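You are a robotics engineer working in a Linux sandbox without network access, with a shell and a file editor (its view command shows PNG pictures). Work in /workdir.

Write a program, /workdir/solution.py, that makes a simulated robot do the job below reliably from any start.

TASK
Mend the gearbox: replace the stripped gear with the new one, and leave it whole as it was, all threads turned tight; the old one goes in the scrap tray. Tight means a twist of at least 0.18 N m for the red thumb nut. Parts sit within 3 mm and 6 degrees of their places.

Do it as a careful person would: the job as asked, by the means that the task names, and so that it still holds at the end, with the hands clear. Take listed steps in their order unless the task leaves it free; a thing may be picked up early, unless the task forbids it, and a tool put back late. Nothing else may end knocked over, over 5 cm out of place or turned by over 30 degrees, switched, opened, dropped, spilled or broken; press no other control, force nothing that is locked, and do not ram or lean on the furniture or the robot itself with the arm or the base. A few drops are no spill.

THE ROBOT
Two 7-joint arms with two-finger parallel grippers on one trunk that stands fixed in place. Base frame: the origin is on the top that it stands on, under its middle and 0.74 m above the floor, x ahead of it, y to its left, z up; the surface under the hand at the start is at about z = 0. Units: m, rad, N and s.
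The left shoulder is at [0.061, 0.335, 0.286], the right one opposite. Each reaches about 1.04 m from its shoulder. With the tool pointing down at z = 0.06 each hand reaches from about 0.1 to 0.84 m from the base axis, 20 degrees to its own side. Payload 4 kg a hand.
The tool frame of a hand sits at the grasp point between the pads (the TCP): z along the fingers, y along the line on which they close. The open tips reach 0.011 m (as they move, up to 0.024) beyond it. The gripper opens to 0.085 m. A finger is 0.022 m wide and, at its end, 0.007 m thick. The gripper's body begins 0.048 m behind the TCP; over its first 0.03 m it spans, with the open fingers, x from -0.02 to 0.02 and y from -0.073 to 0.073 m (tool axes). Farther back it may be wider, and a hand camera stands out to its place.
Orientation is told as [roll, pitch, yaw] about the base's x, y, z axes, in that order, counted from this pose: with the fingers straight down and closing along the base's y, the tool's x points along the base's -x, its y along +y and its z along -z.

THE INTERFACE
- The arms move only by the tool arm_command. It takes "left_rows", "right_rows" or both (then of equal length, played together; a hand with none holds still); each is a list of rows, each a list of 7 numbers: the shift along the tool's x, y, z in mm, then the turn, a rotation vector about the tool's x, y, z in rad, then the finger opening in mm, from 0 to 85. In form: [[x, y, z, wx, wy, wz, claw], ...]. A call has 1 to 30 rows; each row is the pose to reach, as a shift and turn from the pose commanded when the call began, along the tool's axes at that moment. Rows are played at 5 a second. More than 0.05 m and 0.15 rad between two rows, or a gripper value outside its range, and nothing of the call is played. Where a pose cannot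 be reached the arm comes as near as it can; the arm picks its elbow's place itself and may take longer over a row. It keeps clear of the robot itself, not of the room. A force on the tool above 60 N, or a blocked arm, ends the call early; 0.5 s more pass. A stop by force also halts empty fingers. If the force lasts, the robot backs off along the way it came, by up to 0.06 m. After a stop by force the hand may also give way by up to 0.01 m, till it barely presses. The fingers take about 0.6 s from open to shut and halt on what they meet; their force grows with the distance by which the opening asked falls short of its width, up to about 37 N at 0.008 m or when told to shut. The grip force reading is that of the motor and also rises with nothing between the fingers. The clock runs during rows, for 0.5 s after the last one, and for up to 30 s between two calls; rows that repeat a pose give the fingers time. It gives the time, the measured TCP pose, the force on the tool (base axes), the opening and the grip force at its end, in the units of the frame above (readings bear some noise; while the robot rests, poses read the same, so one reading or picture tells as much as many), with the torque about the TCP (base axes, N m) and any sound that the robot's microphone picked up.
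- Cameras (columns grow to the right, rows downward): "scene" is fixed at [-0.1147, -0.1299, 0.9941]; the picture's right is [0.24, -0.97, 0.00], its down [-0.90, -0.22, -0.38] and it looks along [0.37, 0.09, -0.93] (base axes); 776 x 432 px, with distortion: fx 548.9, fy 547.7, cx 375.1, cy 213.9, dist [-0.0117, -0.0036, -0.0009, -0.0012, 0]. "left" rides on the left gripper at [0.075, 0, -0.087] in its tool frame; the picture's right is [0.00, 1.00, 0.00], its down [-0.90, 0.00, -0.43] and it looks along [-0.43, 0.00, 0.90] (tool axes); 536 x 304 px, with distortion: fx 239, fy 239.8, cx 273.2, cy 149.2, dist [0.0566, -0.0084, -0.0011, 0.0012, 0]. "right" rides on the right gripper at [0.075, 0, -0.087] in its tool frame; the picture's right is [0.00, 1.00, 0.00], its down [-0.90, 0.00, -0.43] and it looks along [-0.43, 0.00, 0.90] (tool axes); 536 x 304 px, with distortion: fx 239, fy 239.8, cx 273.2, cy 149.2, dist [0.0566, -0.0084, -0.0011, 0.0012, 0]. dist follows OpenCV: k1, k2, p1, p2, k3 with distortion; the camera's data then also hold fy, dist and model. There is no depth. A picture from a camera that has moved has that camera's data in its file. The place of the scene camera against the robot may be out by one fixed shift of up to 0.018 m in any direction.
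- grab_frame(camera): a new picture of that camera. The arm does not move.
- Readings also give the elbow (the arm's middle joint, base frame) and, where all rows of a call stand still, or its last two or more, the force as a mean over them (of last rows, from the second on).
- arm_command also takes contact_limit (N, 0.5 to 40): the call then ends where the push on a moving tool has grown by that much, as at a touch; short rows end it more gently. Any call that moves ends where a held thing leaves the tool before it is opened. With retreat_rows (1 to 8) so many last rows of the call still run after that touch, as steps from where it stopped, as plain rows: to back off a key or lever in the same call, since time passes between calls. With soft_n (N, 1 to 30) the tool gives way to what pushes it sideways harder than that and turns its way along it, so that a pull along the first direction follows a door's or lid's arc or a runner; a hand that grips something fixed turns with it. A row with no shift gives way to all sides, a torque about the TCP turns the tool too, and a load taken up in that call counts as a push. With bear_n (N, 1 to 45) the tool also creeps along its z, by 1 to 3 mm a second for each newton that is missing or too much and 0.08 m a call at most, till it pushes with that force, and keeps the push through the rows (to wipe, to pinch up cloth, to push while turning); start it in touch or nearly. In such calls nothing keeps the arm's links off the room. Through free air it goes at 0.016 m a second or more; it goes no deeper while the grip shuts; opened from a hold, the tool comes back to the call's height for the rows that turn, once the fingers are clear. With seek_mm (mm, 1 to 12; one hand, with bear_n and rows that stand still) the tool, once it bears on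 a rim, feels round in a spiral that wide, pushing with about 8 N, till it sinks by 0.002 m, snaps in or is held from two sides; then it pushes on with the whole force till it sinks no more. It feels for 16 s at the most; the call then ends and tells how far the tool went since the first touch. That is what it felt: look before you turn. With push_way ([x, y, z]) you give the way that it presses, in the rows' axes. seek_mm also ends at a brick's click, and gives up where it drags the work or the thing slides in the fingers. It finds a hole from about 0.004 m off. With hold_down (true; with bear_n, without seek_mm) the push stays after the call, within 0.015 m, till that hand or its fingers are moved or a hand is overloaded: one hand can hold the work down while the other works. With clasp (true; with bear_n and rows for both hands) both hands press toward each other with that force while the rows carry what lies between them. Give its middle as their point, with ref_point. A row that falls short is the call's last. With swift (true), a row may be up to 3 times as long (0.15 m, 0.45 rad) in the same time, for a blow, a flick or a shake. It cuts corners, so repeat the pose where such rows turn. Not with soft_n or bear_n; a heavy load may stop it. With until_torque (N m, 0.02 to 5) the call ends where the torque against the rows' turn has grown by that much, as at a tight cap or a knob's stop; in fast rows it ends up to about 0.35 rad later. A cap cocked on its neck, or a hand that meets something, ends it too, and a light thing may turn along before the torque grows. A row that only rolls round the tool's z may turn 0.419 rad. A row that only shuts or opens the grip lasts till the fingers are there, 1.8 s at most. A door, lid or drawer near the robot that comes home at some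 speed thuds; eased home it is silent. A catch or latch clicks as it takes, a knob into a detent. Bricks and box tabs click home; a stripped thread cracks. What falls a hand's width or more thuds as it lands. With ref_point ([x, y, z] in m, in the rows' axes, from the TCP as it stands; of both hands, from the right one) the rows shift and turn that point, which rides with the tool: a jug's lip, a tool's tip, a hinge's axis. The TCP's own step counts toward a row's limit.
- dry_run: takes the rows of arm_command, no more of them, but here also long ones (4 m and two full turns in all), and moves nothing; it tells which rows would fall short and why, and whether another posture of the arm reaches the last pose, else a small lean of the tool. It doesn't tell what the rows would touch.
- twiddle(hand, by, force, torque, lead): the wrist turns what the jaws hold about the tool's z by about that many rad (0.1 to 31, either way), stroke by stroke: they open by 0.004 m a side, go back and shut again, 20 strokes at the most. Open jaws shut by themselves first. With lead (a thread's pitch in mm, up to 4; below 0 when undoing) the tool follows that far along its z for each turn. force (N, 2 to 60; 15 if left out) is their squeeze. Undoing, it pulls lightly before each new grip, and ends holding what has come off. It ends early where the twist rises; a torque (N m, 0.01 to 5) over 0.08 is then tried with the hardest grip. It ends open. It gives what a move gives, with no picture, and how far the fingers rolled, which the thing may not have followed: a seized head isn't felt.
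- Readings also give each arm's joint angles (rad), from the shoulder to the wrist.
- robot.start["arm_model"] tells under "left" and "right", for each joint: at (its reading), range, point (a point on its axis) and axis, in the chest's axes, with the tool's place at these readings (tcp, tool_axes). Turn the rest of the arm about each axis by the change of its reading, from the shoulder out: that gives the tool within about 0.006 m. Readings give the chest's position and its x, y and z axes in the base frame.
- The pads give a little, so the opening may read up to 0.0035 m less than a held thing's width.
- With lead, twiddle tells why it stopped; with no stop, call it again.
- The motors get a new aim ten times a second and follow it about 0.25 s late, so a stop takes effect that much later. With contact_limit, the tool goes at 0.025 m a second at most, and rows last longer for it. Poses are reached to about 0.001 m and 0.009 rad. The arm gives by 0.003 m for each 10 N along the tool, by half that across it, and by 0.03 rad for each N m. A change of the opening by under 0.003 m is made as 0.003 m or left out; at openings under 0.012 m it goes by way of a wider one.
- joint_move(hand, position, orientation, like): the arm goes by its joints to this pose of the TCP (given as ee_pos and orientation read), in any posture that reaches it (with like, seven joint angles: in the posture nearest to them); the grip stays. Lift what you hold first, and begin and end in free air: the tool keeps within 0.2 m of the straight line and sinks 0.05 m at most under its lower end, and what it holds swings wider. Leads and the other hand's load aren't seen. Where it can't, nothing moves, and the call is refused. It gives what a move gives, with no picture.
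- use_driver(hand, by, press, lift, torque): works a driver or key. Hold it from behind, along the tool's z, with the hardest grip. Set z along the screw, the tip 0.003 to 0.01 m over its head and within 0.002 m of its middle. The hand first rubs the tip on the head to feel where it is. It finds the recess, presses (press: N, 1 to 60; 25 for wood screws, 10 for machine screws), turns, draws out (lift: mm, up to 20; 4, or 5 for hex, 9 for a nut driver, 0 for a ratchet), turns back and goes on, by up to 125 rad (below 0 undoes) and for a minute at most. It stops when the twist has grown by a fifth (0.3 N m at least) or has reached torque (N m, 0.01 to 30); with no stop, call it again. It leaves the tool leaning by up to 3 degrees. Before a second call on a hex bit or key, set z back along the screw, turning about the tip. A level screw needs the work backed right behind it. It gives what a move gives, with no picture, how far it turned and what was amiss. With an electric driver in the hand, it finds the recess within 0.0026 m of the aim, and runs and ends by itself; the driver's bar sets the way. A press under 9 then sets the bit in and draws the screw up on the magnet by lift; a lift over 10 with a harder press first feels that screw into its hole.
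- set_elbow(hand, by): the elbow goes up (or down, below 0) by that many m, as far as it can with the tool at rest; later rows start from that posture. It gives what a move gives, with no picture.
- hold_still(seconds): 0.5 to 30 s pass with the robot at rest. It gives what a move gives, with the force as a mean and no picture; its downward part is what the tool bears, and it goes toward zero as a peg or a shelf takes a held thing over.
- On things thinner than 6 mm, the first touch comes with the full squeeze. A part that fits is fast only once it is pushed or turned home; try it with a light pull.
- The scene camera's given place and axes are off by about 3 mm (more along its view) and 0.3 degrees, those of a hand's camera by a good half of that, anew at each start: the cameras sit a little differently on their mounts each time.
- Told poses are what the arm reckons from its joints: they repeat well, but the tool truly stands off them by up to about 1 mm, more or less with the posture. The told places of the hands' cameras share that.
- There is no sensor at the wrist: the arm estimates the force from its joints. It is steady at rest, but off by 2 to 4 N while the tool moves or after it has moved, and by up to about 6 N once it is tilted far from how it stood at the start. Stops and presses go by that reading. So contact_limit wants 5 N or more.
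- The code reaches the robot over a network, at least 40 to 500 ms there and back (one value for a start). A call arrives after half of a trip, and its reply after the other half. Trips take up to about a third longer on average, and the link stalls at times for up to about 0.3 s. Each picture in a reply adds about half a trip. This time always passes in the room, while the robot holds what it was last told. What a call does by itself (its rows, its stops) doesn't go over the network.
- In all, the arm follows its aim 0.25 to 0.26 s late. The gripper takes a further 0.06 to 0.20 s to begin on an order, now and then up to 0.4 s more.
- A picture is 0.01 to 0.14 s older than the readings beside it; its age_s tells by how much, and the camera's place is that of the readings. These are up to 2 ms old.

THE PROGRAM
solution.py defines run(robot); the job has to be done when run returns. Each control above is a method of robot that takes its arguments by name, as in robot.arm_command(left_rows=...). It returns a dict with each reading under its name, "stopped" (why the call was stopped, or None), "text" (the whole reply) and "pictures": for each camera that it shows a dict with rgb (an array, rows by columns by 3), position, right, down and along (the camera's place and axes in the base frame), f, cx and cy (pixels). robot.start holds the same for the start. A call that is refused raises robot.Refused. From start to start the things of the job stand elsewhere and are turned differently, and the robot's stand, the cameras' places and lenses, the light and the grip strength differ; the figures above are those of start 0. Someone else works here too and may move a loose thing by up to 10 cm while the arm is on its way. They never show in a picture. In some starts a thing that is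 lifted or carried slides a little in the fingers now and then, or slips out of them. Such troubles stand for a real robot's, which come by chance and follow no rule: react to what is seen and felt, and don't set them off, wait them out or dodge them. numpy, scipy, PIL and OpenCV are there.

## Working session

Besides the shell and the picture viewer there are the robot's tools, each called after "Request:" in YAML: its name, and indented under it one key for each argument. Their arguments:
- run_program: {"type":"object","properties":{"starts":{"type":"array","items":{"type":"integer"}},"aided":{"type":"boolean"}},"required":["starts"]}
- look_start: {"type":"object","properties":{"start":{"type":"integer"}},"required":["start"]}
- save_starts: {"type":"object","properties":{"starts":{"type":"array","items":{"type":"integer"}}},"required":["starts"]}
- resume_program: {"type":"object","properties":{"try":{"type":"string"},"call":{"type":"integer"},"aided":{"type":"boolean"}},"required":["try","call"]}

Start 0 reads:
time_s: 0.0
left_ee_pos: [0.4455, 0.1141, 0.2746]
left_orientation: [0.0, 0.0, 0.0]
left_contact_force: [0.0, 0.0, 0.0]
left_ft_torque: [0.0, 0.0, 0.0]
left_gripper_width: 0.0851
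left_grip_force: 0.0
left_joint angles: [0.113, 0.408, -0.578, 1.524, 0.229, 1.278, 2.421]
left_elbow: [0.2229, 0.318, 0.6729]
right_ee_pos: [0.5124, -0.3618, 0.2572]
right_orientation: [0.0, -0.002, 0.002]
right_contact_force: [0.0, 0.0, 0.0]
right_ft_torque: [0.01, 0.01, -0.02]
right_gripper_width: 0.0851
right_grip_force: 0.1
right_joint angles: [0.511, 0.478, 0.895, 1.562, -0.384, 1.285, -2.704]
right_elbow: [0.2368, -0.24, 0.6571]
chest position: [0.0, 0.0001, 0.2858]
chest axes: [[1.0, 0.0, 0.0], [0.0, 1.0, 0.0], [0.0, 0.0, 1.0]]
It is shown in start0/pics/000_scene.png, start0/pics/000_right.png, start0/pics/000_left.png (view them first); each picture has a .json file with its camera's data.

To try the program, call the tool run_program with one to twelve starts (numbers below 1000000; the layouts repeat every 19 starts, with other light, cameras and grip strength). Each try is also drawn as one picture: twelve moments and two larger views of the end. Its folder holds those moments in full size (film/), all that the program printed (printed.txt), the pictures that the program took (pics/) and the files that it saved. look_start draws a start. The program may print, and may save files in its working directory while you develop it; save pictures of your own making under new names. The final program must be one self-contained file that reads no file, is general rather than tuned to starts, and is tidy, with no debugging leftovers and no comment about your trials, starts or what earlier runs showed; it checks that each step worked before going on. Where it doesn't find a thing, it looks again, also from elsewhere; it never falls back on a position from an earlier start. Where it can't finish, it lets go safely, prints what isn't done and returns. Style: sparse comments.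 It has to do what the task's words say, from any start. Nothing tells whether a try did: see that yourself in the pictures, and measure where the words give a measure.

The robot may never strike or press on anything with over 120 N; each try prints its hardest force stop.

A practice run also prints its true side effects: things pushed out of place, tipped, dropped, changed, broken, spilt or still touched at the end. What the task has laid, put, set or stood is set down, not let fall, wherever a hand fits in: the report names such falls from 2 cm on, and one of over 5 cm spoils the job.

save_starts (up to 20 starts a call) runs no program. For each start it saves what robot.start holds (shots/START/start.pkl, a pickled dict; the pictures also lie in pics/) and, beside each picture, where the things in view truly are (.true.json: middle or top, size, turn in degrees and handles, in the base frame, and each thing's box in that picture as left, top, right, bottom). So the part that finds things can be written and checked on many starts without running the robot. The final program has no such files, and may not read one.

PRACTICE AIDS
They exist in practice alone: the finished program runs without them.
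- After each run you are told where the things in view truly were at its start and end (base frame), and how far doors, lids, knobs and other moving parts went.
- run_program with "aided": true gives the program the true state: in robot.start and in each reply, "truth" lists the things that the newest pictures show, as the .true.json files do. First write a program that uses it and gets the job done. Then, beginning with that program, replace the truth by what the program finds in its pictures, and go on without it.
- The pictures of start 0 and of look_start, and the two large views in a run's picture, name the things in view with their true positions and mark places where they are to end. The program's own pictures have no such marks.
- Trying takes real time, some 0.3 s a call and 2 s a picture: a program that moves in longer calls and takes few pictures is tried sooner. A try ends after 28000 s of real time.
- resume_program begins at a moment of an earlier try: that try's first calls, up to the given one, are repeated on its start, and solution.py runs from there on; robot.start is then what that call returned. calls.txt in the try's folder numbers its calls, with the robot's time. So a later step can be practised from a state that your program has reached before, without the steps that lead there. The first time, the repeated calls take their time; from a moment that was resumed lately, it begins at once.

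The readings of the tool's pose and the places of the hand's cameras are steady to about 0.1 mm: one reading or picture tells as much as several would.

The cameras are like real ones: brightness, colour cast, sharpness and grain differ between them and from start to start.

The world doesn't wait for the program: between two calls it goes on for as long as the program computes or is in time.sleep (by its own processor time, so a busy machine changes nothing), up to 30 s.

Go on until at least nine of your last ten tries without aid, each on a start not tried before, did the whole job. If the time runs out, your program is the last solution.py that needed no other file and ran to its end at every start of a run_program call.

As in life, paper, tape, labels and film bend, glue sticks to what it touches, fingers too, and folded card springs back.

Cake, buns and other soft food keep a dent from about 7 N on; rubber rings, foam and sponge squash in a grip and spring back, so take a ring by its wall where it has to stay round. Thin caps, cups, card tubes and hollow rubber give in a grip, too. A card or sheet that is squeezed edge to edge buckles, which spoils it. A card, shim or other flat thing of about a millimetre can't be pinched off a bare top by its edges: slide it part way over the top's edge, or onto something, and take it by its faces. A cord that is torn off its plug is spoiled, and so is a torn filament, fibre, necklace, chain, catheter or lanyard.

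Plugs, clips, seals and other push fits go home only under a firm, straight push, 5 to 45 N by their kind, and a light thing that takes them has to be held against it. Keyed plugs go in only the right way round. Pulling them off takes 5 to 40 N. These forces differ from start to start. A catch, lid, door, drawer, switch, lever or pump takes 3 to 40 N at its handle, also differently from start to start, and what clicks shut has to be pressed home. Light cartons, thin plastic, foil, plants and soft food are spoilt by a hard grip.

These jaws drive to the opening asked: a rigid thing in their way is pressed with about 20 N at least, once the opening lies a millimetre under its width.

```bash
cd /workdir; ls -laR . | head -50; cat start0/pics/*.json; nproc; free -g; python3 -c "import cv2, scipy, numpy; print(cv2.__version__, scipy.__version__, numpy.__version__)"
```

```text
.:
total 16
drwxr-xr-x  4 agent agent 4096 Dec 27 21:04 .
drwxr-xr-x 22 root  root  4096 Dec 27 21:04 ..
drwxr-xr-x  2 agent agent 4096 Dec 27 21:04 pics
drwxr-xr-x  3 agent agent 4096 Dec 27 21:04 start0

./pics:
total 8
drwxr-xr-x 2 agent agent 4096 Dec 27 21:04 .
drwxr-xr-x 4 agent agent 4096 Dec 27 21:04 ..

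./start0:
total 12
drwxr-xr-x 3 agent agent 4096 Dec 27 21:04 .
drwxr-xr-x 4 agent agent 4096 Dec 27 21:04 ..
drwxr-xr-x 2 agent agent 4096 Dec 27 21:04 pics

./start0/pics:
total 924
drwxr-xr-x 2 agent agent   4096 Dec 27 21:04 .
drwxr-xr-x 3 agent agent   4096 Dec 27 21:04 ..
-rw-r--r-- 1 agent agent    275 Jan  1  1970 000_left.json
-rw-r--r-- 1 agent agent 205426 Jan  1  1970 000_left.png
-rw-r--r-- 1 agent agent    277 Jan  1  1970 000_right.json
-rw-r--r-- 1 agent agent 197132 Jan  1  1970 000_right.png
-rw-r--r-- 1 agent agent    281 Jan  1  1970 000_scene.json
-rw-r--r-- 1 agent agent 512372 Jan  1  1970 000_scene.png
{"position": [0.3708, 0.114, 0.3616], "right": [-0.0009, 1.0, -0.0019], "down": [0.9028, 0.0016, 0.4301], "along": [0.4301, -0.0013, -0.9028], "f": 239.0, "cx": 273.2, "cy": 149.2, "fy": 239.8, "dist": [0.0566, -0.0084, -0.0011, 0.0012, 0], "model": "radial", "age_s": 0.034}{"position": [0.4364, -0.3621, 0.3435], "right": [-0.0024, 1.0, -0.0025], "down": [0.9022, 0.0034, 0.4313], "along": [0.4313, -0.0012, -0.9022], "f": 239.0, "cx": 273.2, "cy": 149.2, "fy": 239.8, "dist": [0.0566, -0.0084, -0.0011, 0.0012, 0], "model": "radial", "age_s": 0.054}{"position": [-0.1147, -0.1299, 0.9941], "right": [0.2398, -0.9708, 0.0], "down": [-0.8996, -0.2222, -0.3761], "along": [0.3651, 0.0902, -0.9266], "f": 548.9, "cx": 375.1, "cy": 213.9, "fy": 547.7, "dist": [-0.0117, -0.0036, -0.0009, -0.0012, 0], "model": "radial", "age_s": 0.091}2
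               total        used        free      shared  buff/cache   available
Mem:               3           0           3           0           0           3
Swap:              0           0           0
4.12.0 1.16.1 2.3.5
```

View /workdir/start0/pics/000_scene.png

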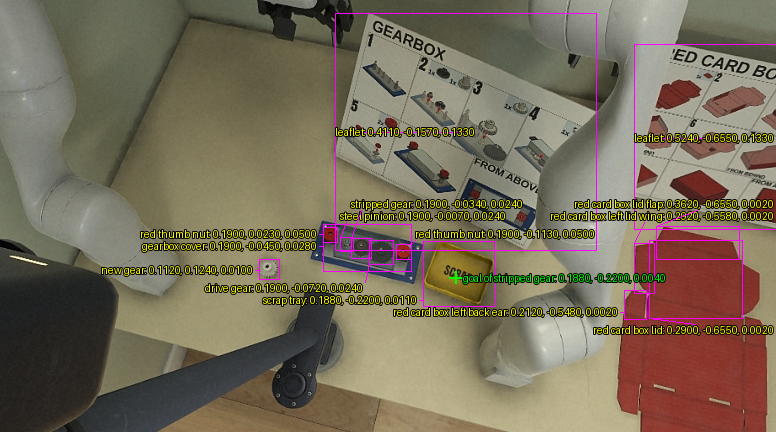

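View /workdir/start0/pics/000_right.png

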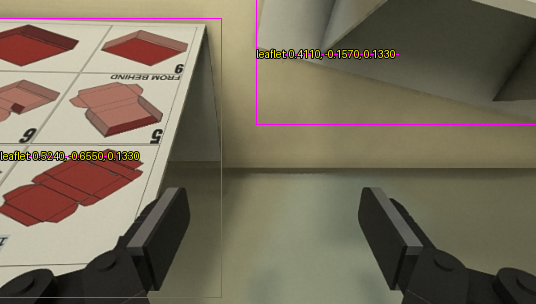

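View /workdir/start0/pics/000_left.png

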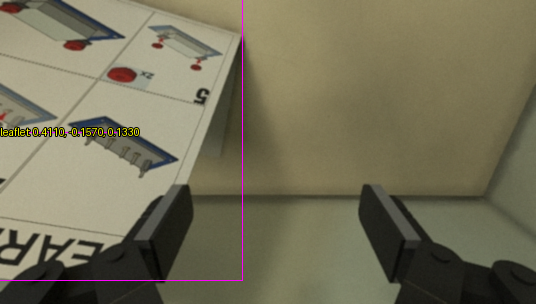

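Request:
save_starts:
  starts: [0,1,2,3,4,5,6,7,8,9,10,11,12,13,14,15,16,17,18]

```text
shots/0: start.pkl, pics/000_scene.true.json, pics/000_right.true.json, pics/000_left.true.json
shots/1: start.pkl, pics/000_scene.true.json, pics/000_right.true.json, pics/000_left.true.json
shots/2: start.pkl, pics/000_scene.true.json, pics/000_right.true.json, pics/000_left.true.json
shots/3: start.pkl, pics/000_scene.true.json, pics/000_right.true.json, pics/000_left.true.json
shots/4: start.pkl, pics/000_scene.true.json, pics/000_right.true.json, pics/000_left.true.json
shots/5: start.pkl, pics/000_scene.true.json, pics/000_right.true.json, pics/000_left.true.json
shots/6: start.pkl, pics/000_scene.true.json, pics/000_right.true.json, pics/000_left.true.json
shots/7: start.pkl, pics/000_scene.true.json, pics/000_right.true.json, pics/000_left.true.json
shots/8: start.pkl, pics/000_scene.true.json, pics/000_right.true.json, pics/000_left.true.json
shots/9: start.pkl, pics/000_scene.true.json, pics/000_right.true.json, pics/000_left.true.json
shots/10: start.pkl, pics/000_scene.true.json, pics/000_right.true.json, pics/000_left.true.json
shots/11: start.pkl, pics/000_scene.true.json, pics/000_right.true.json, pics/000_left.true.json
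shots/12: start.pkl, pics/000_scene.true.json, pics/000_right.true.json, pics/000_left.true.json
shots/13: start.pkl, pics/000_scene.true.json, pics/000_right.true.json, pics/000_left.true.json
shots/14: start.pkl, pics/000_scene.true.json, pics/000_right.true.json, pics/000_left.true.json
shots/15: start.pkl, pics/000_scene.true.json, pics/000_right.true.json, pics/000_left.true.json
shots/16: start.pkl, pics/000_scene.true.json, pics/000_right.true.json, pics/000_left.true.json
shots/17: start.pkl, pics/000_scene.true.json, pics/000_right.true.json, pics/000_left.true.json
shots/18: start.pkl, pics/000_scene.true.json, pics/000_right.true.json, pics/000_left.true.json
```

```bash
cd /workdir; ls -R shots/0; cat shots/0/pics/000_scene.true.json; python3 -c "
import pickle,pprint
d=pickle.load(open('shots/0/start.pkl','rb'))
for k,v in d.items():
    if k=='pictures':
        for c,p in v.items(): print(c,{a:(b if a!='rgb' else b.shape) for a,b in p.items()})
    else: print(k, v)
"
```

```text
shots/0:
pics
start.pkl

shots/0/pics:
000_left.json
000_left.png
000_left.true.json
000_right.json
000_right.png
000_right.true.json
000_scene.json
000_scene.png
000_scene.true.json
{"time_s": 0.0, "things": [{"name": "steel pinion", "centre": [0.19, -0.007, 0.024], "size": [0.024, 0.023, 0.02], "yaw": -77.0, "tilt": 0, "foot_top_z": [0.014, 0.034], "box": [340, 237, 353, 251]}, {"name": "drive gear", "centre": [0.19, -0.072, 0.024], "size": [0.044, 0.044, 0.02], "yaw": -84.0, "tilt": 0, "foot_top_z": [0.014, 0.034], "box": [369, 240, 393, 264]}, {"name": "new gear", "centre": [0.112, 0.124, 0.01], "size": [0.036, 0.035, 0.02], "yaw": -161.0, "tilt": 0, "foot_top_z": [0.0, 0.02], "box": [259, 259, 279, 279]}, {"name": "gearbox cover", "centre": [0.19, -0.045, 0.028], "size": [0.158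, 0.055, 0.031], "yaw": -90.0, "tilt": 0, "foot_top_z": [0.012, 0.043], "box": [323, 224, 411, 271]}, {"name": "red thumb nut", "centre": [0.19, 0.023, 0.05], "size": [0.026, 0.026, 0.015], "yaw": -90.0, "tilt": 0, "foot_top_z": [0.043, 0.058], "box": [323, 227, 337, 242]}, {"name": "red thumb nut", "centre": [0.19, -0.113, 0.05], "size": [0.026, 0.026, 0.015], "yaw": -90.0, "tilt": 0, "foot_top_z": [0.043, 0.058], "box": [396, 244, 411, 259]}, {"name": "stripped gear", "centre": [0.19, -0.034, 0.024], "size": [0.036, 0.035, 0.02], "yaw": -90.0, "tilt": 0, "foot_top_z": [0.014, 0.034], "box": [351, 238, 371, 258]}, {"name": "scrap tray", "top": [0.188, -0.22, 0.004], "size": [0.104, 0.084], "yaw": -98.0}, {"name": "leaflet", "centre": [0.411, -0.157, 0.133], "size": [0.42, 0.193, 0.265], "yaw": -105.0, "tilt": 0, "foot_top_z": [0.0, 0.265], "box": [335, 13, 596, 250]}, {"name": "leaflet", "centre": [0.524, -0.655, 0.133], "size": [0.42, 0.193, 0.265], "yaw": -90.0, "tilt": 0, "foot_top_z": [0.0, 0.265], "box": [634, 44, 779, 229]}, {"name": "red card box left lid wing", "centre": [0.292, -0.558, 0.002], "handles": [[0.301, -0.548, 0.002]], "moves": "turns", "axis": [1.0, 0.0, 0.0], "pivot": [0.29, -0.573, 0.002], "now": 0.0, "shut_open": [90.0, 0.0], "box": [634, 243, 654, 293]}, {"name": "red card box lid flap", "centre": [0.362, -0.655, 0.002], "handles": [[0.371, -0.655, 0.002]], "moves": "turns", "axis": [0.0, -1.0, 0.0], "pivot": [0.346, -0.655, 0.002], "now": 0.0, "shut_open": [90.0, 0.0], "box": [656, 226, 739, 259]}, {"name": "scrap tray", "centre": [0.188, -0.22, 0.011], "size": [0.11, 0.09, 0.022], "yaw": -98.0, "tilt": 0, "foot_top_z": [0.0, 0.022], "box": [423, 241, 494, 306]}, {"name": "red card box left back ear", "centre": [0.212, -0.548, 0.002], "handles":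 [[0.229, -0.557, 0.002]], "moves": "turns", "axis": [0.0, -1.0, 0.0], "pivot": [0.188, -0.547, 0.002], "now": 0.0, "shut_open": [90.0, 0.0], "box": [624, 290, 646, 319]}, {"name": "red card box lid", "centre": [0.29, -0.655, 0.002], "moves": "turns", "axis": [0.0, -1.0, 0.0], "pivot": [0.233, -0.655, 0.002], "now": -0.0, "shut_open": [90.0, 0.0], "box": [649, 240, 742, 318]}]}stopped None
text time_s: 0.0
left_ee_pos: [0.4455, 0.1141, 0.2746]
left_orientation: [0.0, 0.0, 0.0]
left_contact_force: [0.0, 0.0, 0.0]
left_ft_torque: [0.0, 0.0, 0.0]
left_gripper_width: 0.0851
left_grip_force: 0.0
left_joint angles: [0.113, 0.408, -0.578, 1.524, 0.229, 1.278, 2.421]
left_elbow: [0.2229, 0.318, 0.6729]
right_ee_pos: [0.5124, -0.3618, 0.2572]
right_orientation: [0.0, -0.002, 0.002]
right_contact_force: [0.0, 0.0, 0.0]
right_ft_torque: [0.01, 0.01, -0.02]
right_gripper_width: 0.0851
right_grip_force: 0.1
right_joint angles: [0.511, 0.478, 0.895, 1.562, -0.384, 1.285, -2.704]
right_elbow: [0.2368, -0.24, 0.6571]
chest position: [0.0, 0.0001, 0.2858]
chest axes: [[1.0, 0.0, 0.0], [0.0, 1.0, 0.0], [0.0, 0.0, 1.0]]
time_s 0.0
left_ee_pos [0.4455, 0.1141, 0.2746]
left_orientation [0.0, 0.0, 0.0]
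left_contact_force [0.0, 0.0, 0.0]
left_ft_torque [0.0, 0.0, 0.0]
left_gripper_width 0.0851
left_grip_force 0.0
left_joint angles [0.113, 0.408, -0.578, 1.524, 0.229, 1.278, 2.421]
left_elbow [0.2229, 0.318, 0.6729]
right_ee_pos [0.5124, -0.3618, 0.2572]
right_orientation [0.0, -0.002, 0.002]
right_contact_force [0.0, 0.0, 0.0]
right_ft_torque [0.01, 0.01, -0.02]
right_gripper_width 0.0851
right_grip_force 0.1
right_joint angles [0.511, 0.478, 0.895, 1.562, -0.384, 1.285, -2.704]
right_elbow [0.2368, -0.24, 0.6571]
chest position [0.0, 0.0001, 0.2858]
chest axes [[1.0, 0.0, 0.0], [0.0, 1.0, 0.0], [0.0, 0.0, 1.0]]
scene {'position': array([-0.1147, -0.1299,  0.9941]), 'right': array([ 0.2398, -0.9708,  0.    ]), 'down': array([-0.8996, -0.2222, -0.3761]), 'along': array([ 0.3651,  0.0902, -0.9266]), 'f': 548.9, 'cx': 375.1, 'cy': 213.9, 'fy': 547.7, 'dist': array([-0.0117, -0.0036, -0.0009, -0.0012,  0.    ]), 'model': 'radial', 'age_s': 0.091, 'rgb': (432, 776, 3)}
right {'position': array([ 0.4364, -0.3621,  0.3435]), 'right': array([-0.0024,  1.    , -0.0025]), 'down': array([0.9022, 0.0034, 0.4313]), 'along': array([ 0.4313, -0.0012, -0.9022]), 'f': 239.0, 'cx': 273.2, 'cy': 149.2, 'fy': 239.8, 'dist': array([ 0.0566, -0.0084, -0.0011,  0.0012,  0.    ]), 'model': 'radial', 'age_s': 0.054, 'rgb': (304, 536, 3)}
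left {'position': array([0.3708, 0.114 , 0.3616]), 'right': array([-9.0e-04,  1.0e+00, -1.9e-03]), 'down': array([0.9028, 0.0016, 0.4301]), 'along': array([ 0.4301, -0.0013, -0.9028]), 'f': 239.0, 'cx': 273.2, 'cy': 149.2, 'fy': 239.8, 'dist': array([ 0.0566, -0.0084, -0.0011,  0.0012,  0.    ]), 'model': 'radial', 'age_s': 0.034, 'rgb': (304, 536, 3)}
arm_model {'left': {'at': [0.11362, 0.40788, -0.57823, 1.52367, 0.22829, 1.2781, 2.42095], 'range': [[-3.05433, 3.05433], [-2.19911, 2.19911], [-3.05433, 3.05433], [0.03491, 2.53073], [-3.05433, 3.05433], [-2.04204, 2.04204], [-3.05433, 3.05433]], 'point': [[0.06, 0.33, -0.1283], [0.0606, 0.3353, 0.0], [0.1443, 0.3322, 0.1932], [0.2234, 0.3178, 0.3877], [0.3696, 0.1812, 0.3289], [0.4457, 0.1142, 0.2983], [0.4455, 0.114, 0.1309]], 'axis': [[0.0, 0.0, -1.0], [0.1133, 0.9936, 0.0], [0.3941, -0.045, 0.918], [0.5934, 0.7751, -0.2168], [0.7196, -0.6316, -0.2886], [0.6596, 0.7516, -0.0002], [-0.0002, -0.0001, -1.0]], 'slides': [False, False, False, False, False, False, False], 'tcp': [0.4455, 0.114, -0.0112], 'tool_axes': [[-1.0, -0.0003, 0.0002], [-0.0003, 1.0, -0.0001], [-0.0002, -0.0001, -1.0]]}, 'right': {'at': [0.51191, 0.47839, 0.89518, 1.56242, -0.38345, 1.28509, -2.70299], 'range': [[-3.05433, 3.05433], [-2.19911, 2.19911], [-3.05433, 3.05433], [0.03491, 2.53073], [-3.05433, 3.05433], [-2.04204, 2.04204], [-3.05433, 3.05433]], 'point': [[0.06, -0.33, -0.1283], [0.0626, -0.3347, 0.0], [0.1502, -0.2928, 0.1868], [0.2365, -0.2397, 0.3713], [0.4197, -0.3188, 0.3105], [0.5119, -0.3617, 0.2808], [0.5122, -0.3616, 0.1134]], 'axis': [[0.0, 0.0, 1.0], [-0.4899, 0.8718, 0.0], [-0.4014, -0.2255, -0.8877], [0.2975, 0.8846, -0.3592], [-0.8696, 0.4064, 0.2804], [0.4233, 0.906, -0.0002], [-0.0013, 0.0008, 1.0]], 'slides': [False, False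, False, False, False, False, False], 'tcp': [0.5123, -0.3618, -0.0287], 'tool_axes': [[-1.0, -0.0016, -0.0013], [-0.0015, 1.0, -0.0008], [0.0013, -0.0008, -1.0]]}}
```

```bash
cd /workdir; python3 -c "
import json,pickle
for s in range(19):
    t=json.load(open(f'shots/{s}/pics/000_scene.true.json'))
    d=pickle.load(open(f'shots/{s}/start.pkl','rb'))
    print('==',s, d['left_ee_pos'], d['right_ee_pos'], d['chest position'], d['pictures']['scene']['position'], d['pictures']['scene']['along'])
    for x in t['things']:
        if 'centre' in x and 'size' in x: print('   ',x['name'],x['centre'],x['size'],x['yaw'],x['tilt'])
"
python3 -c "
import cv2,numpy as np
ims=[cv2.imread(f'/workdir/shots/{s}/pics/000_scene.png') for s in range(19)]
print([i.shape for i in ims])
for k in range(0,19,6):
    g=ims[k:k+6]
    while len(g)<6: g.append(np.zeros_like(ims[0]))
    cv2.imwrite(f'/workdir/pics/m{k}.png',np.vstack([np.hstack(g[i:i+2]) for i in (0,2,4)]))
"
```

```text
== 0 [0.4455, 0.1141, 0.2746] [0.5124, -0.3618, 0.2572] [0.0, 0.0001, 0.2858] [-0.1147 -0.1299  0.9941] [ 0.3651  0.0902 -0.9266]
    steel pinion [0.19, -0.007, 0.024] [0.024, 0.023, 0.02] -77.0 0
    drive gear [0.19, -0.072, 0.024] [0.044, 0.044, 0.02] -84.0 0
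    new gear [0.112, 0.124, 0.01] [0.036, 0.035, 0.02] -161.0 0
    gearbox cover [0.19, -0.045, 0.028] [0.158, 0.055, 0.031] -90.0 0
    red thumb nut [0.19, 0.023, 0.05] [0.026, 0.026, 0.015] -90.0 0
    red thumb nut [0.19, -0.113, 0.05] [0.026, 0.026, 0.015] -90.0 0
    stripped gear [0.19, -0.034, 0.024] [0.036, 0.035, 0.02] -90.0 0
    leaflet [0.411, -0.157, 0.133] [0.42, 0.193, 0.265] -105.0 0
    leaflet [0.524, -0.655, 0.133] [0.42, 0.193, 0.265] -90.0 0
    scrap tray [0.188, -0.22, 0.011] [0.11, 0.09, 0.022] -98.0 0
== 1 [0.4566, -0.0565, 0.3661] [0.4423, -0.598, 0.3239] [-0.0001, -0.0, 0.2856] [-0.4718  0.2295  0.5102] [ 0.7442 -0.551  -0.3775]
    steel pinion [0.19, -0.057, 0.024] [0.024, 0.023, 0.02] -77.0 0
    drive gear [0.19, -0.122, 0.024] [0.044, 0.044, 0.02] -84.0 0
    new gear [0.088, -0.241, 0.01] [0.036, 0.035, 0.02] 110.0 0
    gearbox cover [0.19, -0.095, 0.028] [0.158, 0.055, 0.031] -90.0 0
    red thumb nut [0.19, -0.027, 0.05] [0.026, 0.026, 0.015] -90.0 0
    red thumb nut [0.19, -0.163, 0.05] [0.026, 0.026, 0.015] -90.0 0
    stripped gear [0.19, -0.084, 0.024] [0.036, 0.035, 0.02] -90.0 0
    leaflet [0.524, -0.705, 0.133] [0.42, 0.193, 0.265] -90.0 0
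    leaflet [0.438, -0.198, 0.133] [0.42, 0.193, 0.265] -83.0 0
== 2 [0.5427, -0.0387, 0.2912] [0.3744, -0.534, 0.3664] [0.0, 0.0001, 0.2858] [0.0246 0.3144 0.7784] [ 0.1983 -0.6812 -0.7047]
    steel pinion [0.19, -0.057, 0.024] [0.024, 0.023, 0.02] -77.0 0
    drive gear [0.19, -0.122, 0.024] [0.044, 0.044, 0.02] -84.0 0
    new gear [0.258, -0.114, 0.01] [0.036, 0.035, 0.02] -82.0 0
    gearbox cover [0.19, -0.095, 0.028] [0.158, 0.055, 0.031] -90.0 0
    red thumb nut [0.19, -0.027, 0.05] [0.026, 0.026, 0.015] -90.0 0
    red thumb nut [0.19, -0.163, 0.05] [0.026, 0.026, 0.015] -90.0 0
    stripped gear [0.19, -0.084, 0.024] [0.036, 0.035, 0.02] -90.0 0
    leaflet [0.425, -0.182, 0.133] [0.42, 0.193, 0.265] -100.0 0
    leaflet [0.524, -0.705, 0.133] [0.42, 0.193, 0.265] -90.0 0
    gear pack [0.207, -0.49, 0.01] [0.048, 0.028, 0.02] 7.0 0
== 3 [0.4595, 0.0068, 0.3665] [0.4679, -0.5683, 0.3149] [-0.0002, 0.0, 0.2857] [-0.2544  0.326   0.8175] [ 0.459  -0.584  -0.6695]
    steel pinion [0.14, -0.007, 0.024] [0.024, 0.023, 0.02] -77.0 0
    drive gear [0.14, -0.072, 0.024] [0.044, 0.044, 0.02] -84.0 0
    new gear [0.226, -0.08, 0.01] [0.036, 0.035, 0.02] -94.0 0
    gearbox cover [0.14, -0.045, 0.028] [0.158, 0.055, 0.031] -90.0 0
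    red thumb nut [0.14, 0.023, 0.05] [0.026, 0.026, 0.015] -90.0 0
    red thumb nut [0.14, -0.113, 0.05] [0.026, 0.026, 0.015] -90.0 0
    stripped gear [0.14, -0.034, 0.024] [0.036, 0.035, 0.02] -90.0 0
    leaflet [0.474, -0.655, 0.133] [0.42, 0.193, 0.265] -90.0 0
    leaflet [0.388, -0.049, 0.133] [0.42, 0.193, 0.265] -83.0 0
== 4 [0.4396, 0.1344, 0.2616] [0.4696, -0.2742, 0.2915] [-0.0001, -0.0, 0.2857] [-0.6812 -0.7275  0.4324] [ 0.767   0.6007 -0.2254]
    steel pinion [0.19, -0.007, 0.024] [0.024, 0.023, 0.02] -77.0 0
    drive gear [0.19, -0.072, 0.024] [0.044, 0.044, 0.02] -84.0 0
    gearbox cover [0.19, -0.045, 0.028] [0.158, 0.055, 0.031] -90.0 0
    red thumb nut [0.19, 0.023, 0.05] [0.026, 0.026, 0.015] -90.0 0
    red thumb nut [0.19, -0.113, 0.05] [0.026, 0.026, 0.015] -90.0 0
    stripped gear [0.19, -0.034, 0.024] [0.036, 0.035, 0.02] -90.0 0
    leaflet [0.458, -0.167, 0.133] [0.42, 0.193, 0.265] -101.0 0
    scrap tray [0.222, -0.233, 0.011] [0.11, 0.09, 0.022] -173.0 0
    gear pack [0.207, -0.44, 0.01] [0.048, 0.028, 0.02] 7.0 0
    leaflet [0.524, -0.655, 0.133] [0.42, 0.193, 0.265] -90.0 0
== 5 [0.4591, 0.0257, 0.3664] [0.3695, -0.2735, 0.3356] [0.0001, -0.0001, 0.2859] [-0.3957 -0.7219  0.4807] [ 0.5993  0.7179 -0.3542]
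    steel pinion [0.14, -0.007, 0.024] [0.024, 0.023, 0.02] -77.0 0
    drive gear [0.14, -0.072, 0.024] [0.044, 0.044, 0.02] -84.0 0
    new gear [0.221, 0.017, 0.01] [0.036, 0.035, 0.02] 75.0 0
    gearbox cover [0.14, -0.045, 0.028] [0.158, 0.055, 0.031] -90.0 0
    red thumb nut [0.14, 0.023, 0.05] [0.026, 0.026, 0.015] -90.0 0
    red thumb nut [0.14, -0.113, 0.05] [0.026, 0.026, 0.015] -90.0 0
    stripped gear [0.14, -0.034, 0.024] [0.036, 0.035, 0.02] -90.0 0
    leaflet [0.406, -0.157, 0.133] [0.42, 0.193, 0.265] -86.0 0
    gear pack [0.157, -0.44, 0.01] [0.048, 0.028, 0.02] 7.0 0
== 6 [0.541, 0.0504, 0.2852] [0.4694, -0.3562, 0.3057] [-0.0001, 0.0, 0.2858] [-0.1944  0.0479  1.2369] [ 0.313  -0.1314 -0.9406]
    steel pinion [0.19, -0.057, 0.024] [0.024, 0.023, 0.02] -77.0 0
    drive gear [0.19, -0.122, 0.024] [0.044, 0.044, 0.02] -84.0 0
    new gear [0.218, 0.131, 0.01] [0.036, 0.035, 0.02] 72.0 0
    gearbox cover [0.19, -0.095, 0.028] [0.158, 0.055, 0.031] -90.0 0
    red thumb nut [0.19, -0.027, 0.05] [0.026, 0.026, 0.015] -90.0 0
    red thumb nut [0.19, -0.163, 0.05] [0.026, 0.026, 0.015] -90.0 0
    stripped gear [0.19, -0.084, 0.024] [0.036, 0.035, 0.02] -90.0 0
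    leaflet [0.455, -0.131, 0.133] [0.42, 0.193, 0.265] -87.0 0
    scrap tray [0.246, -0.284, 0.011] [0.11, 0.09, 0.022] -100.0 0
    leaflet [0.524, -0.705, 0.133] [0.42, 0.193, 0.265] -90.0 0
== 7 [0.4548, 0.0664, 0.3664] [0.3579, -0.2886, 0.3643] [-0.0001, 0.0, 0.2859] [-0.144  -0.5546  0.7961] [ 0.368   0.5867 -0.7214]
    steel pinion [0.14, -0.007, 0.024] [0.024, 0.023, 0.02] -77.0 0
    drive gear [0.14, -0.072, 0.024] [0.044, 0.044, 0.02] -84.0 0
    new gear [0.107, 0.109, 0.01] [0.036, 0.035, 0.02] 15.0 0
    gearbox cover [0.14, -0.045, 0.028] [0.158, 0.055, 0.031] -90.0 0
    red thumb nut [0.14, 0.023, 0.05] [0.026, 0.026, 0.015] -90.0 0
    red thumb nut [0.14, -0.113, 0.05] [0.026, 0.026, 0.015] -90.0 0
    stripped gear [0.14, -0.034, 0.024] [0.036, 0.035, 0.02] -90.0 0
    leaflet [0.32, 0.057, 0.133] [0.42, 0.193, 0.265] -80.0 0
== 8 [0.4442, 0.1192, 0.3078] [0.473, -0.2689, 0.3266] [-0.0001, -0.0, 0.2859] [-0.315  -0.7375  0.4186] [ 0.5342  0.7945 -0.2889]
    steel pinion [0.14, -0.007, 0.024] [0.024, 0.023, 0.02] -77.0 0
    drive gear [0.14, -0.072, 0.024] [0.044, 0.044, 0.02] -84.0 0
    gearbox cover [0.14, -0.045, 0.028] [0.158, 0.055, 0.031] -90.0 0
    red thumb nut [0.14, 0.023, 0.05] [0.026, 0.026, 0.015] -90.0 0
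    red thumb nut [0.14, -0.113, 0.05] [0.026, 0.026, 0.015] -90.0 0
    stripped gear [0.14, -0.034, 0.024] [0.036, 0.035, 0.02] -90.0 0
    leaflet [0.377, -0.104, 0.133] [0.42, 0.193, 0.265] -94.0 0
== 9 [0.4476, 0.1063, 0.2807] [0.4097, -0.2092, 0.3513] [0.0001, 0.0001, 0.2858] [-0.2725 -0.269   1.2604] [ 0.3039  0.2244 -0.9259]
    steel pinion [0.14, -0.007, 0.024] [0.024, 0.023, 0.02] -77.0 0
    drive gear [0.14, -0.072, 0.024] [0.044, 0.044, 0.02] -84.0 0
    new gear [0.138, 0.17, 0.01] [0.036, 0.035, 0.02] -93.0 0
    gearbox cover [0.14, -0.045, 0.028] [0.158, 0.055, 0.031] -90.0 0
    red thumb nut [0.14, 0.023, 0.05] [0.026, 0.026, 0.015] -90.0 0
    red thumb nut [0.14, -0.113, 0.05] [0.026, 0.026, 0.015] -90.0 0
    stripped gear [0.14, -0.034, 0.024] [0.036, 0.035, 0.02] -90.0 0
    leaflet [0.358, -0.006, 0.133] [0.42, 0.193, 0.265] -82.0 0
== 10 [0.4593, -0.0007, 0.3665] [0.4181, -0.3472, 0.3063] [-0.0001, -0.0, 0.2858] [-0.4656 -0.5418  0.3641] [ 0.7754  0.5845 -0.239 ]
    steel pinion [0.19, -0.057, 0.024] [0.024, 0.023, 0.02] -77.0 0
    drive gear [0.19, -0.122, 0.024] [0.044, 0.044, 0.02] -84.0 0
    new gear [0.165, 0.142, 0.01] [0.036, 0.035, 0.02] 144.0 0
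    gearbox cover [0.19, -0.095, 0.028] [0.158, 0.055, 0.031] -90.0 0
    red thumb nut [0.19, -0.027, 0.05] [0.026, 0.026, 0.015] -90.0 0
    red thumb nut [0.19, -0.163, 0.05] [0.026, 0.026, 0.015] -90.0 0
    stripped gear [0.19, -0.084, 0.024] [0.036, 0.035, 0.02] -90.0 0
    leaflet [0.386, -0.194, 0.133] [0.42, 0.193, 0.265] -98.0 0
    scrap tray [0.178, -0.291, 0.011] [0.11, 0.09, 0.022] -96.0 0
    gear pack [0.207, -0.49, 0.01] [0.048, 0.028, 0.02] 7.0 0
    leaflet [0.524, -0.705, 0.133] [0.42, 0.193, 0.265] -90.0 0
    motor pack [0.112, -0.49, 0.012] [0.05, 0.03, 0.024] -6.0 0
== 11 [0.4549, 0.0662, 0.3672] [0.4284, -0.3339, 0.2633] [-0.0001, 0.0001, 0.2858] [-0.7177 -0.9542  0.4075] [ 0.7118  0.6726 -0.2025]
    steel pinion [0.14, -0.007, 0.024] [0.024, 0.023, 0.02] -77.0 0
    drive gear [0.14, -0.072, 0.024] [0.044, 0.044, 0.02] -84.0 0
    new gear [0.261, 0.122, 0.01] [0.036, 0.035, 0.02] 145.0 0
    gearbox cover [0.14, -0.045, 0.028] [0.158, 0.055, 0.031] -90.0 0
    red thumb nut [0.14, 0.023, 0.05] [0.026, 0.026, 0.015] -90.0 0
    red thumb nut [0.14, -0.113, 0.05] [0.026, 0.026, 0.015] -90.0 0
    stripped gear [0.14, -0.034, 0.024] [0.036, 0.035, 0.02] -90.0 0
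    leaflet [0.303, -0.158, 0.133] [0.42, 0.193, 0.265] -91.0 0
    leaflet [0.474, -0.655, 0.133] [0.42, 0.193, 0.265] -90.0 0
    gear pack [0.157, -0.44, 0.01] [0.048, 0.028, 0.02] 7.0 0
== 12 [0.359, 0.1118, 0.365] [0.4246, -0.1784, 0.314] [0.0002, -0.0002, 0.2857] [-0.4494 -1.0598  0.3978] [ 0.469   0.8603 -0.1997]
    steel pinion [0.14, -0.007, 0.024] [0.024, 0.023, 0.02] -77.0 0
    drive gear [0.14, -0.072, 0.024] [0.044, 0.044, 0.02] -84.0 0
    gearbox cover [0.14, -0.045, 0.028] [0.158, 0.055, 0.031] -90.0 0
    red thumb nut [0.14, 0.023, 0.05] [0.026, 0.026, 0.015] -90.0 0
    red thumb nut [0.14, -0.113, 0.05] [0.026, 0.026, 0.015] -90.0 0
    stripped gear [0.14, -0.034, 0.024] [0.036, 0.035, 0.02] -90.0 0
    leaflet [0.304, -0.137, 0.133] [0.42, 0.193, 0.265] -88.0 0
== 13 [0.4594, -0.0023, 0.3667] [0.495, -0.5665, 0.2615] [0.0, 0.0, 0.2858] [-0.0907  0.2869  0.8333] [ 0.3884 -0.5187 -0.7616]
    steel pinion [0.19, -0.057, 0.024] [0.024, 0.023, 0.02] -77.0 0
    drive gear [0.19, -0.122, 0.024] [0.044, 0.044, 0.02] -84.0 0
    new gear [0.265, 0.064, 0.01] [0.036, 0.035, 0.02] 101.0 0
    gearbox cover [0.19, -0.095, 0.028] [0.158, 0.055, 0.031] -90.0 0
    red thumb nut [0.19, -0.027, 0.05] [0.026, 0.026, 0.015] -90.0 0
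    red thumb nut [0.19, -0.163, 0.05] [0.026, 0.026, 0.015] -90.0 0
    stripped gear [0.19, -0.084, 0.024] [0.036, 0.035, 0.02] -90.0 0
    leaflet [0.524, -0.705, 0.133] [0.42, 0.193, 0.265] -90.0 0
    leaflet [0.451, -0.179, 0.133] [0.42, 0.193, 0.265] -103.0 0
    gear pack [0.207, -0.49, 0.01] [0.048, 0.028, 0.02] 7.0 0
== 14 [0.4588, -0.0313, 0.3661] [0.4449, -0.5752, 0.311] [0.0, -0.0001, 0.2857] [-0.4925  0.2499  0.3826] [ 0.8156 -0.5299 -0.2322]
    drive gear [0.19, -0.122, 0.024] [0.044, 0.044, 0.02] -84.0 0
    gearbox cover [0.19, -0.095, 0.028] [0.158, 0.055, 0.031] -90.0 0
    red thumb nut [0.19, -0.027, 0.05] [0.026, 0.026, 0.015] -90.0 0
    red thumb nut [0.19, -0.163, 0.05] [0.026, 0.026, 0.015] -90.0 0
    leaflet [0.524, -0.705, 0.133] [0.42, 0.193, 0.265] -90.0 0
    leaflet [0.423, -0.183, 0.133] [0.42, 0.193, 0.265] -86.0 0
== 15 [0.4516, -0.0883, 0.3135] [0.463, -0.5933, 0.2925] [-0.0, 0.0001, 0.2859] [-0.0621 -0.263   0.9977] [ 0.2694  0.1962 -0.9428]
    steel pinion [0.19, -0.057, 0.024] [0.024, 0.023, 0.02] -77.0 0
    drive gear [0.19, -0.122, 0.024] [0.044, 0.044, 0.02] -84.0 0
    new gear [0.288, -0.162, 0.01] [0.036, 0.035, 0.02] -158.0 0
    gearbox cover [0.19, -0.095, 0.028] [0.158, 0.055, 0.031] -90.0 0
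    red thumb nut [0.19, -0.027, 0.05] [0.026, 0.026, 0.015] -90.0 0
    red thumb nut [0.19, -0.163, 0.05] [0.026, 0.026, 0.015] -90.0 0
    stripped gear [0.19, -0.084, 0.024] [0.036, 0.035, 0.02] -90.0 0
    leaflet [0.437, -0.129, 0.133] [0.42, 0.193, 0.265] -94.0 0
    leaflet [0.524, -0.705, 0.133] [0.42, 0.193, 0.265] -90.0 0
    gear pack [0.207, -0.49, 0.01] [0.048, 0.028, 0.02] 7.0 0
== 16 [0.4581, 0.0343, 0.3658] [0.3877, -0.5095, 0.3263] [0.0, -0.0, 0.2859] [-0.099  -0.0133  0.7832] [ 0.3541 -0.0771 -0.932 ]
    steel pinion [0.19, -0.057, 0.024] [0.024, 0.023, 0.02] -77.0 0
    drive gear [0.19, -0.122, 0.024] [0.044, 0.044, 0.02] -84.0 0
    new gear [0.158, 0.066, 0.01] [0.036, 0.035, 0.02] -160.0 0
    gearbox cover [0.19, -0.095, 0.028] [0.158, 0.055, 0.031] -90.0 0
    red thumb nut [0.19, -0.027, 0.05] [0.026, 0.026, 0.015] -90.0 0
    red thumb nut [0.19, -0.163, 0.05] [0.026, 0.026, 0.015] -90.0 0
    stripped gear [0.19, -0.084, 0.024] [0.036, 0.035, 0.02] -90.0 0
    leaflet [0.433, -0.069, 0.133] [0.42, 0.193, 0.265] -108.0 0
    leaflet [0.524, -0.705, 0.133] [0.42, 0.193, 0.265] -90.0 0
    scrap tray [0.196, -0.304, 0.011] [0.11, 0.09, 0.022] -100.0 0
== 17 [0.4572, -0.046, 0.3666] [0.435, -0.4514, 0.2746] [0.0, -0.0, 0.2857] [-0.0792 -0.1212  0.9758] [ 0.2913  0.0275 -0.9562]
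    steel pinion [0.19, -0.057, 0.024] [0.024, 0.023, 0.02] -77.0 0
    drive gear [0.19, -0.122, 0.024] [0.044, 0.044, 0.02] -84.0 0
    new gear [0.11, -0.024, 0.01] [0.036, 0.035, 0.02] 153.0 0
    gearbox cover [0.19, -0.095, 0.028] [0.158, 0.055, 0.031] -90.0 0
    red thumb nut [0.19, -0.027, 0.05] [0.026, 0.026, 0.015] -90.0 0
    red thumb nut [0.19, -0.163, 0.05] [0.026, 0.026, 0.015] -90.0 0
    stripped gear [0.19, -0.084, 0.024] [0.036, 0.035, 0.02] -90.0 0
    leaflet [0.445, -0.079, 0.133] [0.42, 0.193, 0.265] -108.0 0
    leaflet [0.524, -0.705, 0.133] [0.42, 0.193, 0.265] -90.0 0
    scrap tray [0.172, -0.277, 0.011] [0.11, 0.09, 0.022] -84.0 0
== 18 [0.5192, 0.1588, 0.2706] [0.4819, -0.2497, 0.3246] [-0.0001, 0.0, 0.2859] [-0.1441 -0.1776  0.9707] [ 0.3523  0.1295 -0.9269]
    steel pinion [0.19, -0.007, 0.024] [0.024, 0.023, 0.02] -77.0 0
    drive gear [0.19, -0.072, 0.024] [0.044, 0.044, 0.02] -84.0 0
    new gear [0.131, 0.112, 0.01] [0.036, 0.035, 0.02] 9.0 0
    gearbox cover [0.19, -0.045, 0.028] [0.158, 0.055, 0.031] -90.0 0
    red thumb nut [0.19, 0.023, 0.05] [0.026, 0.026, 0.015] -90.0 0
    red thumb nut [0.19, -0.113, 0.05] [0.026, 0.026, 0.015] -90.0 0
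    stripped gear [0.19, -0.034, 0.024] [0.036, 0.035, 0.02] -90.0 0
    leaflet [0.438, -0.115, 0.133] [0.42, 0.193, 0.265] -80.0 0
[(432, 776, 3), (432, 776, 3), (432, 776, 3), (432, 776, 3), (432, 776, 3), (432, 776, 3), (432, 776, 3), (432, 776, 3), (432, 776, 3), (432, 776, 3), (432, 776, 3), (432, 776, 3), (432, 776, 3), (432, 776, 3), (432, 776, 3), (432, 776, 3), (432, 776, 3), (432, 776, 3), (432, 776, 3)]
```

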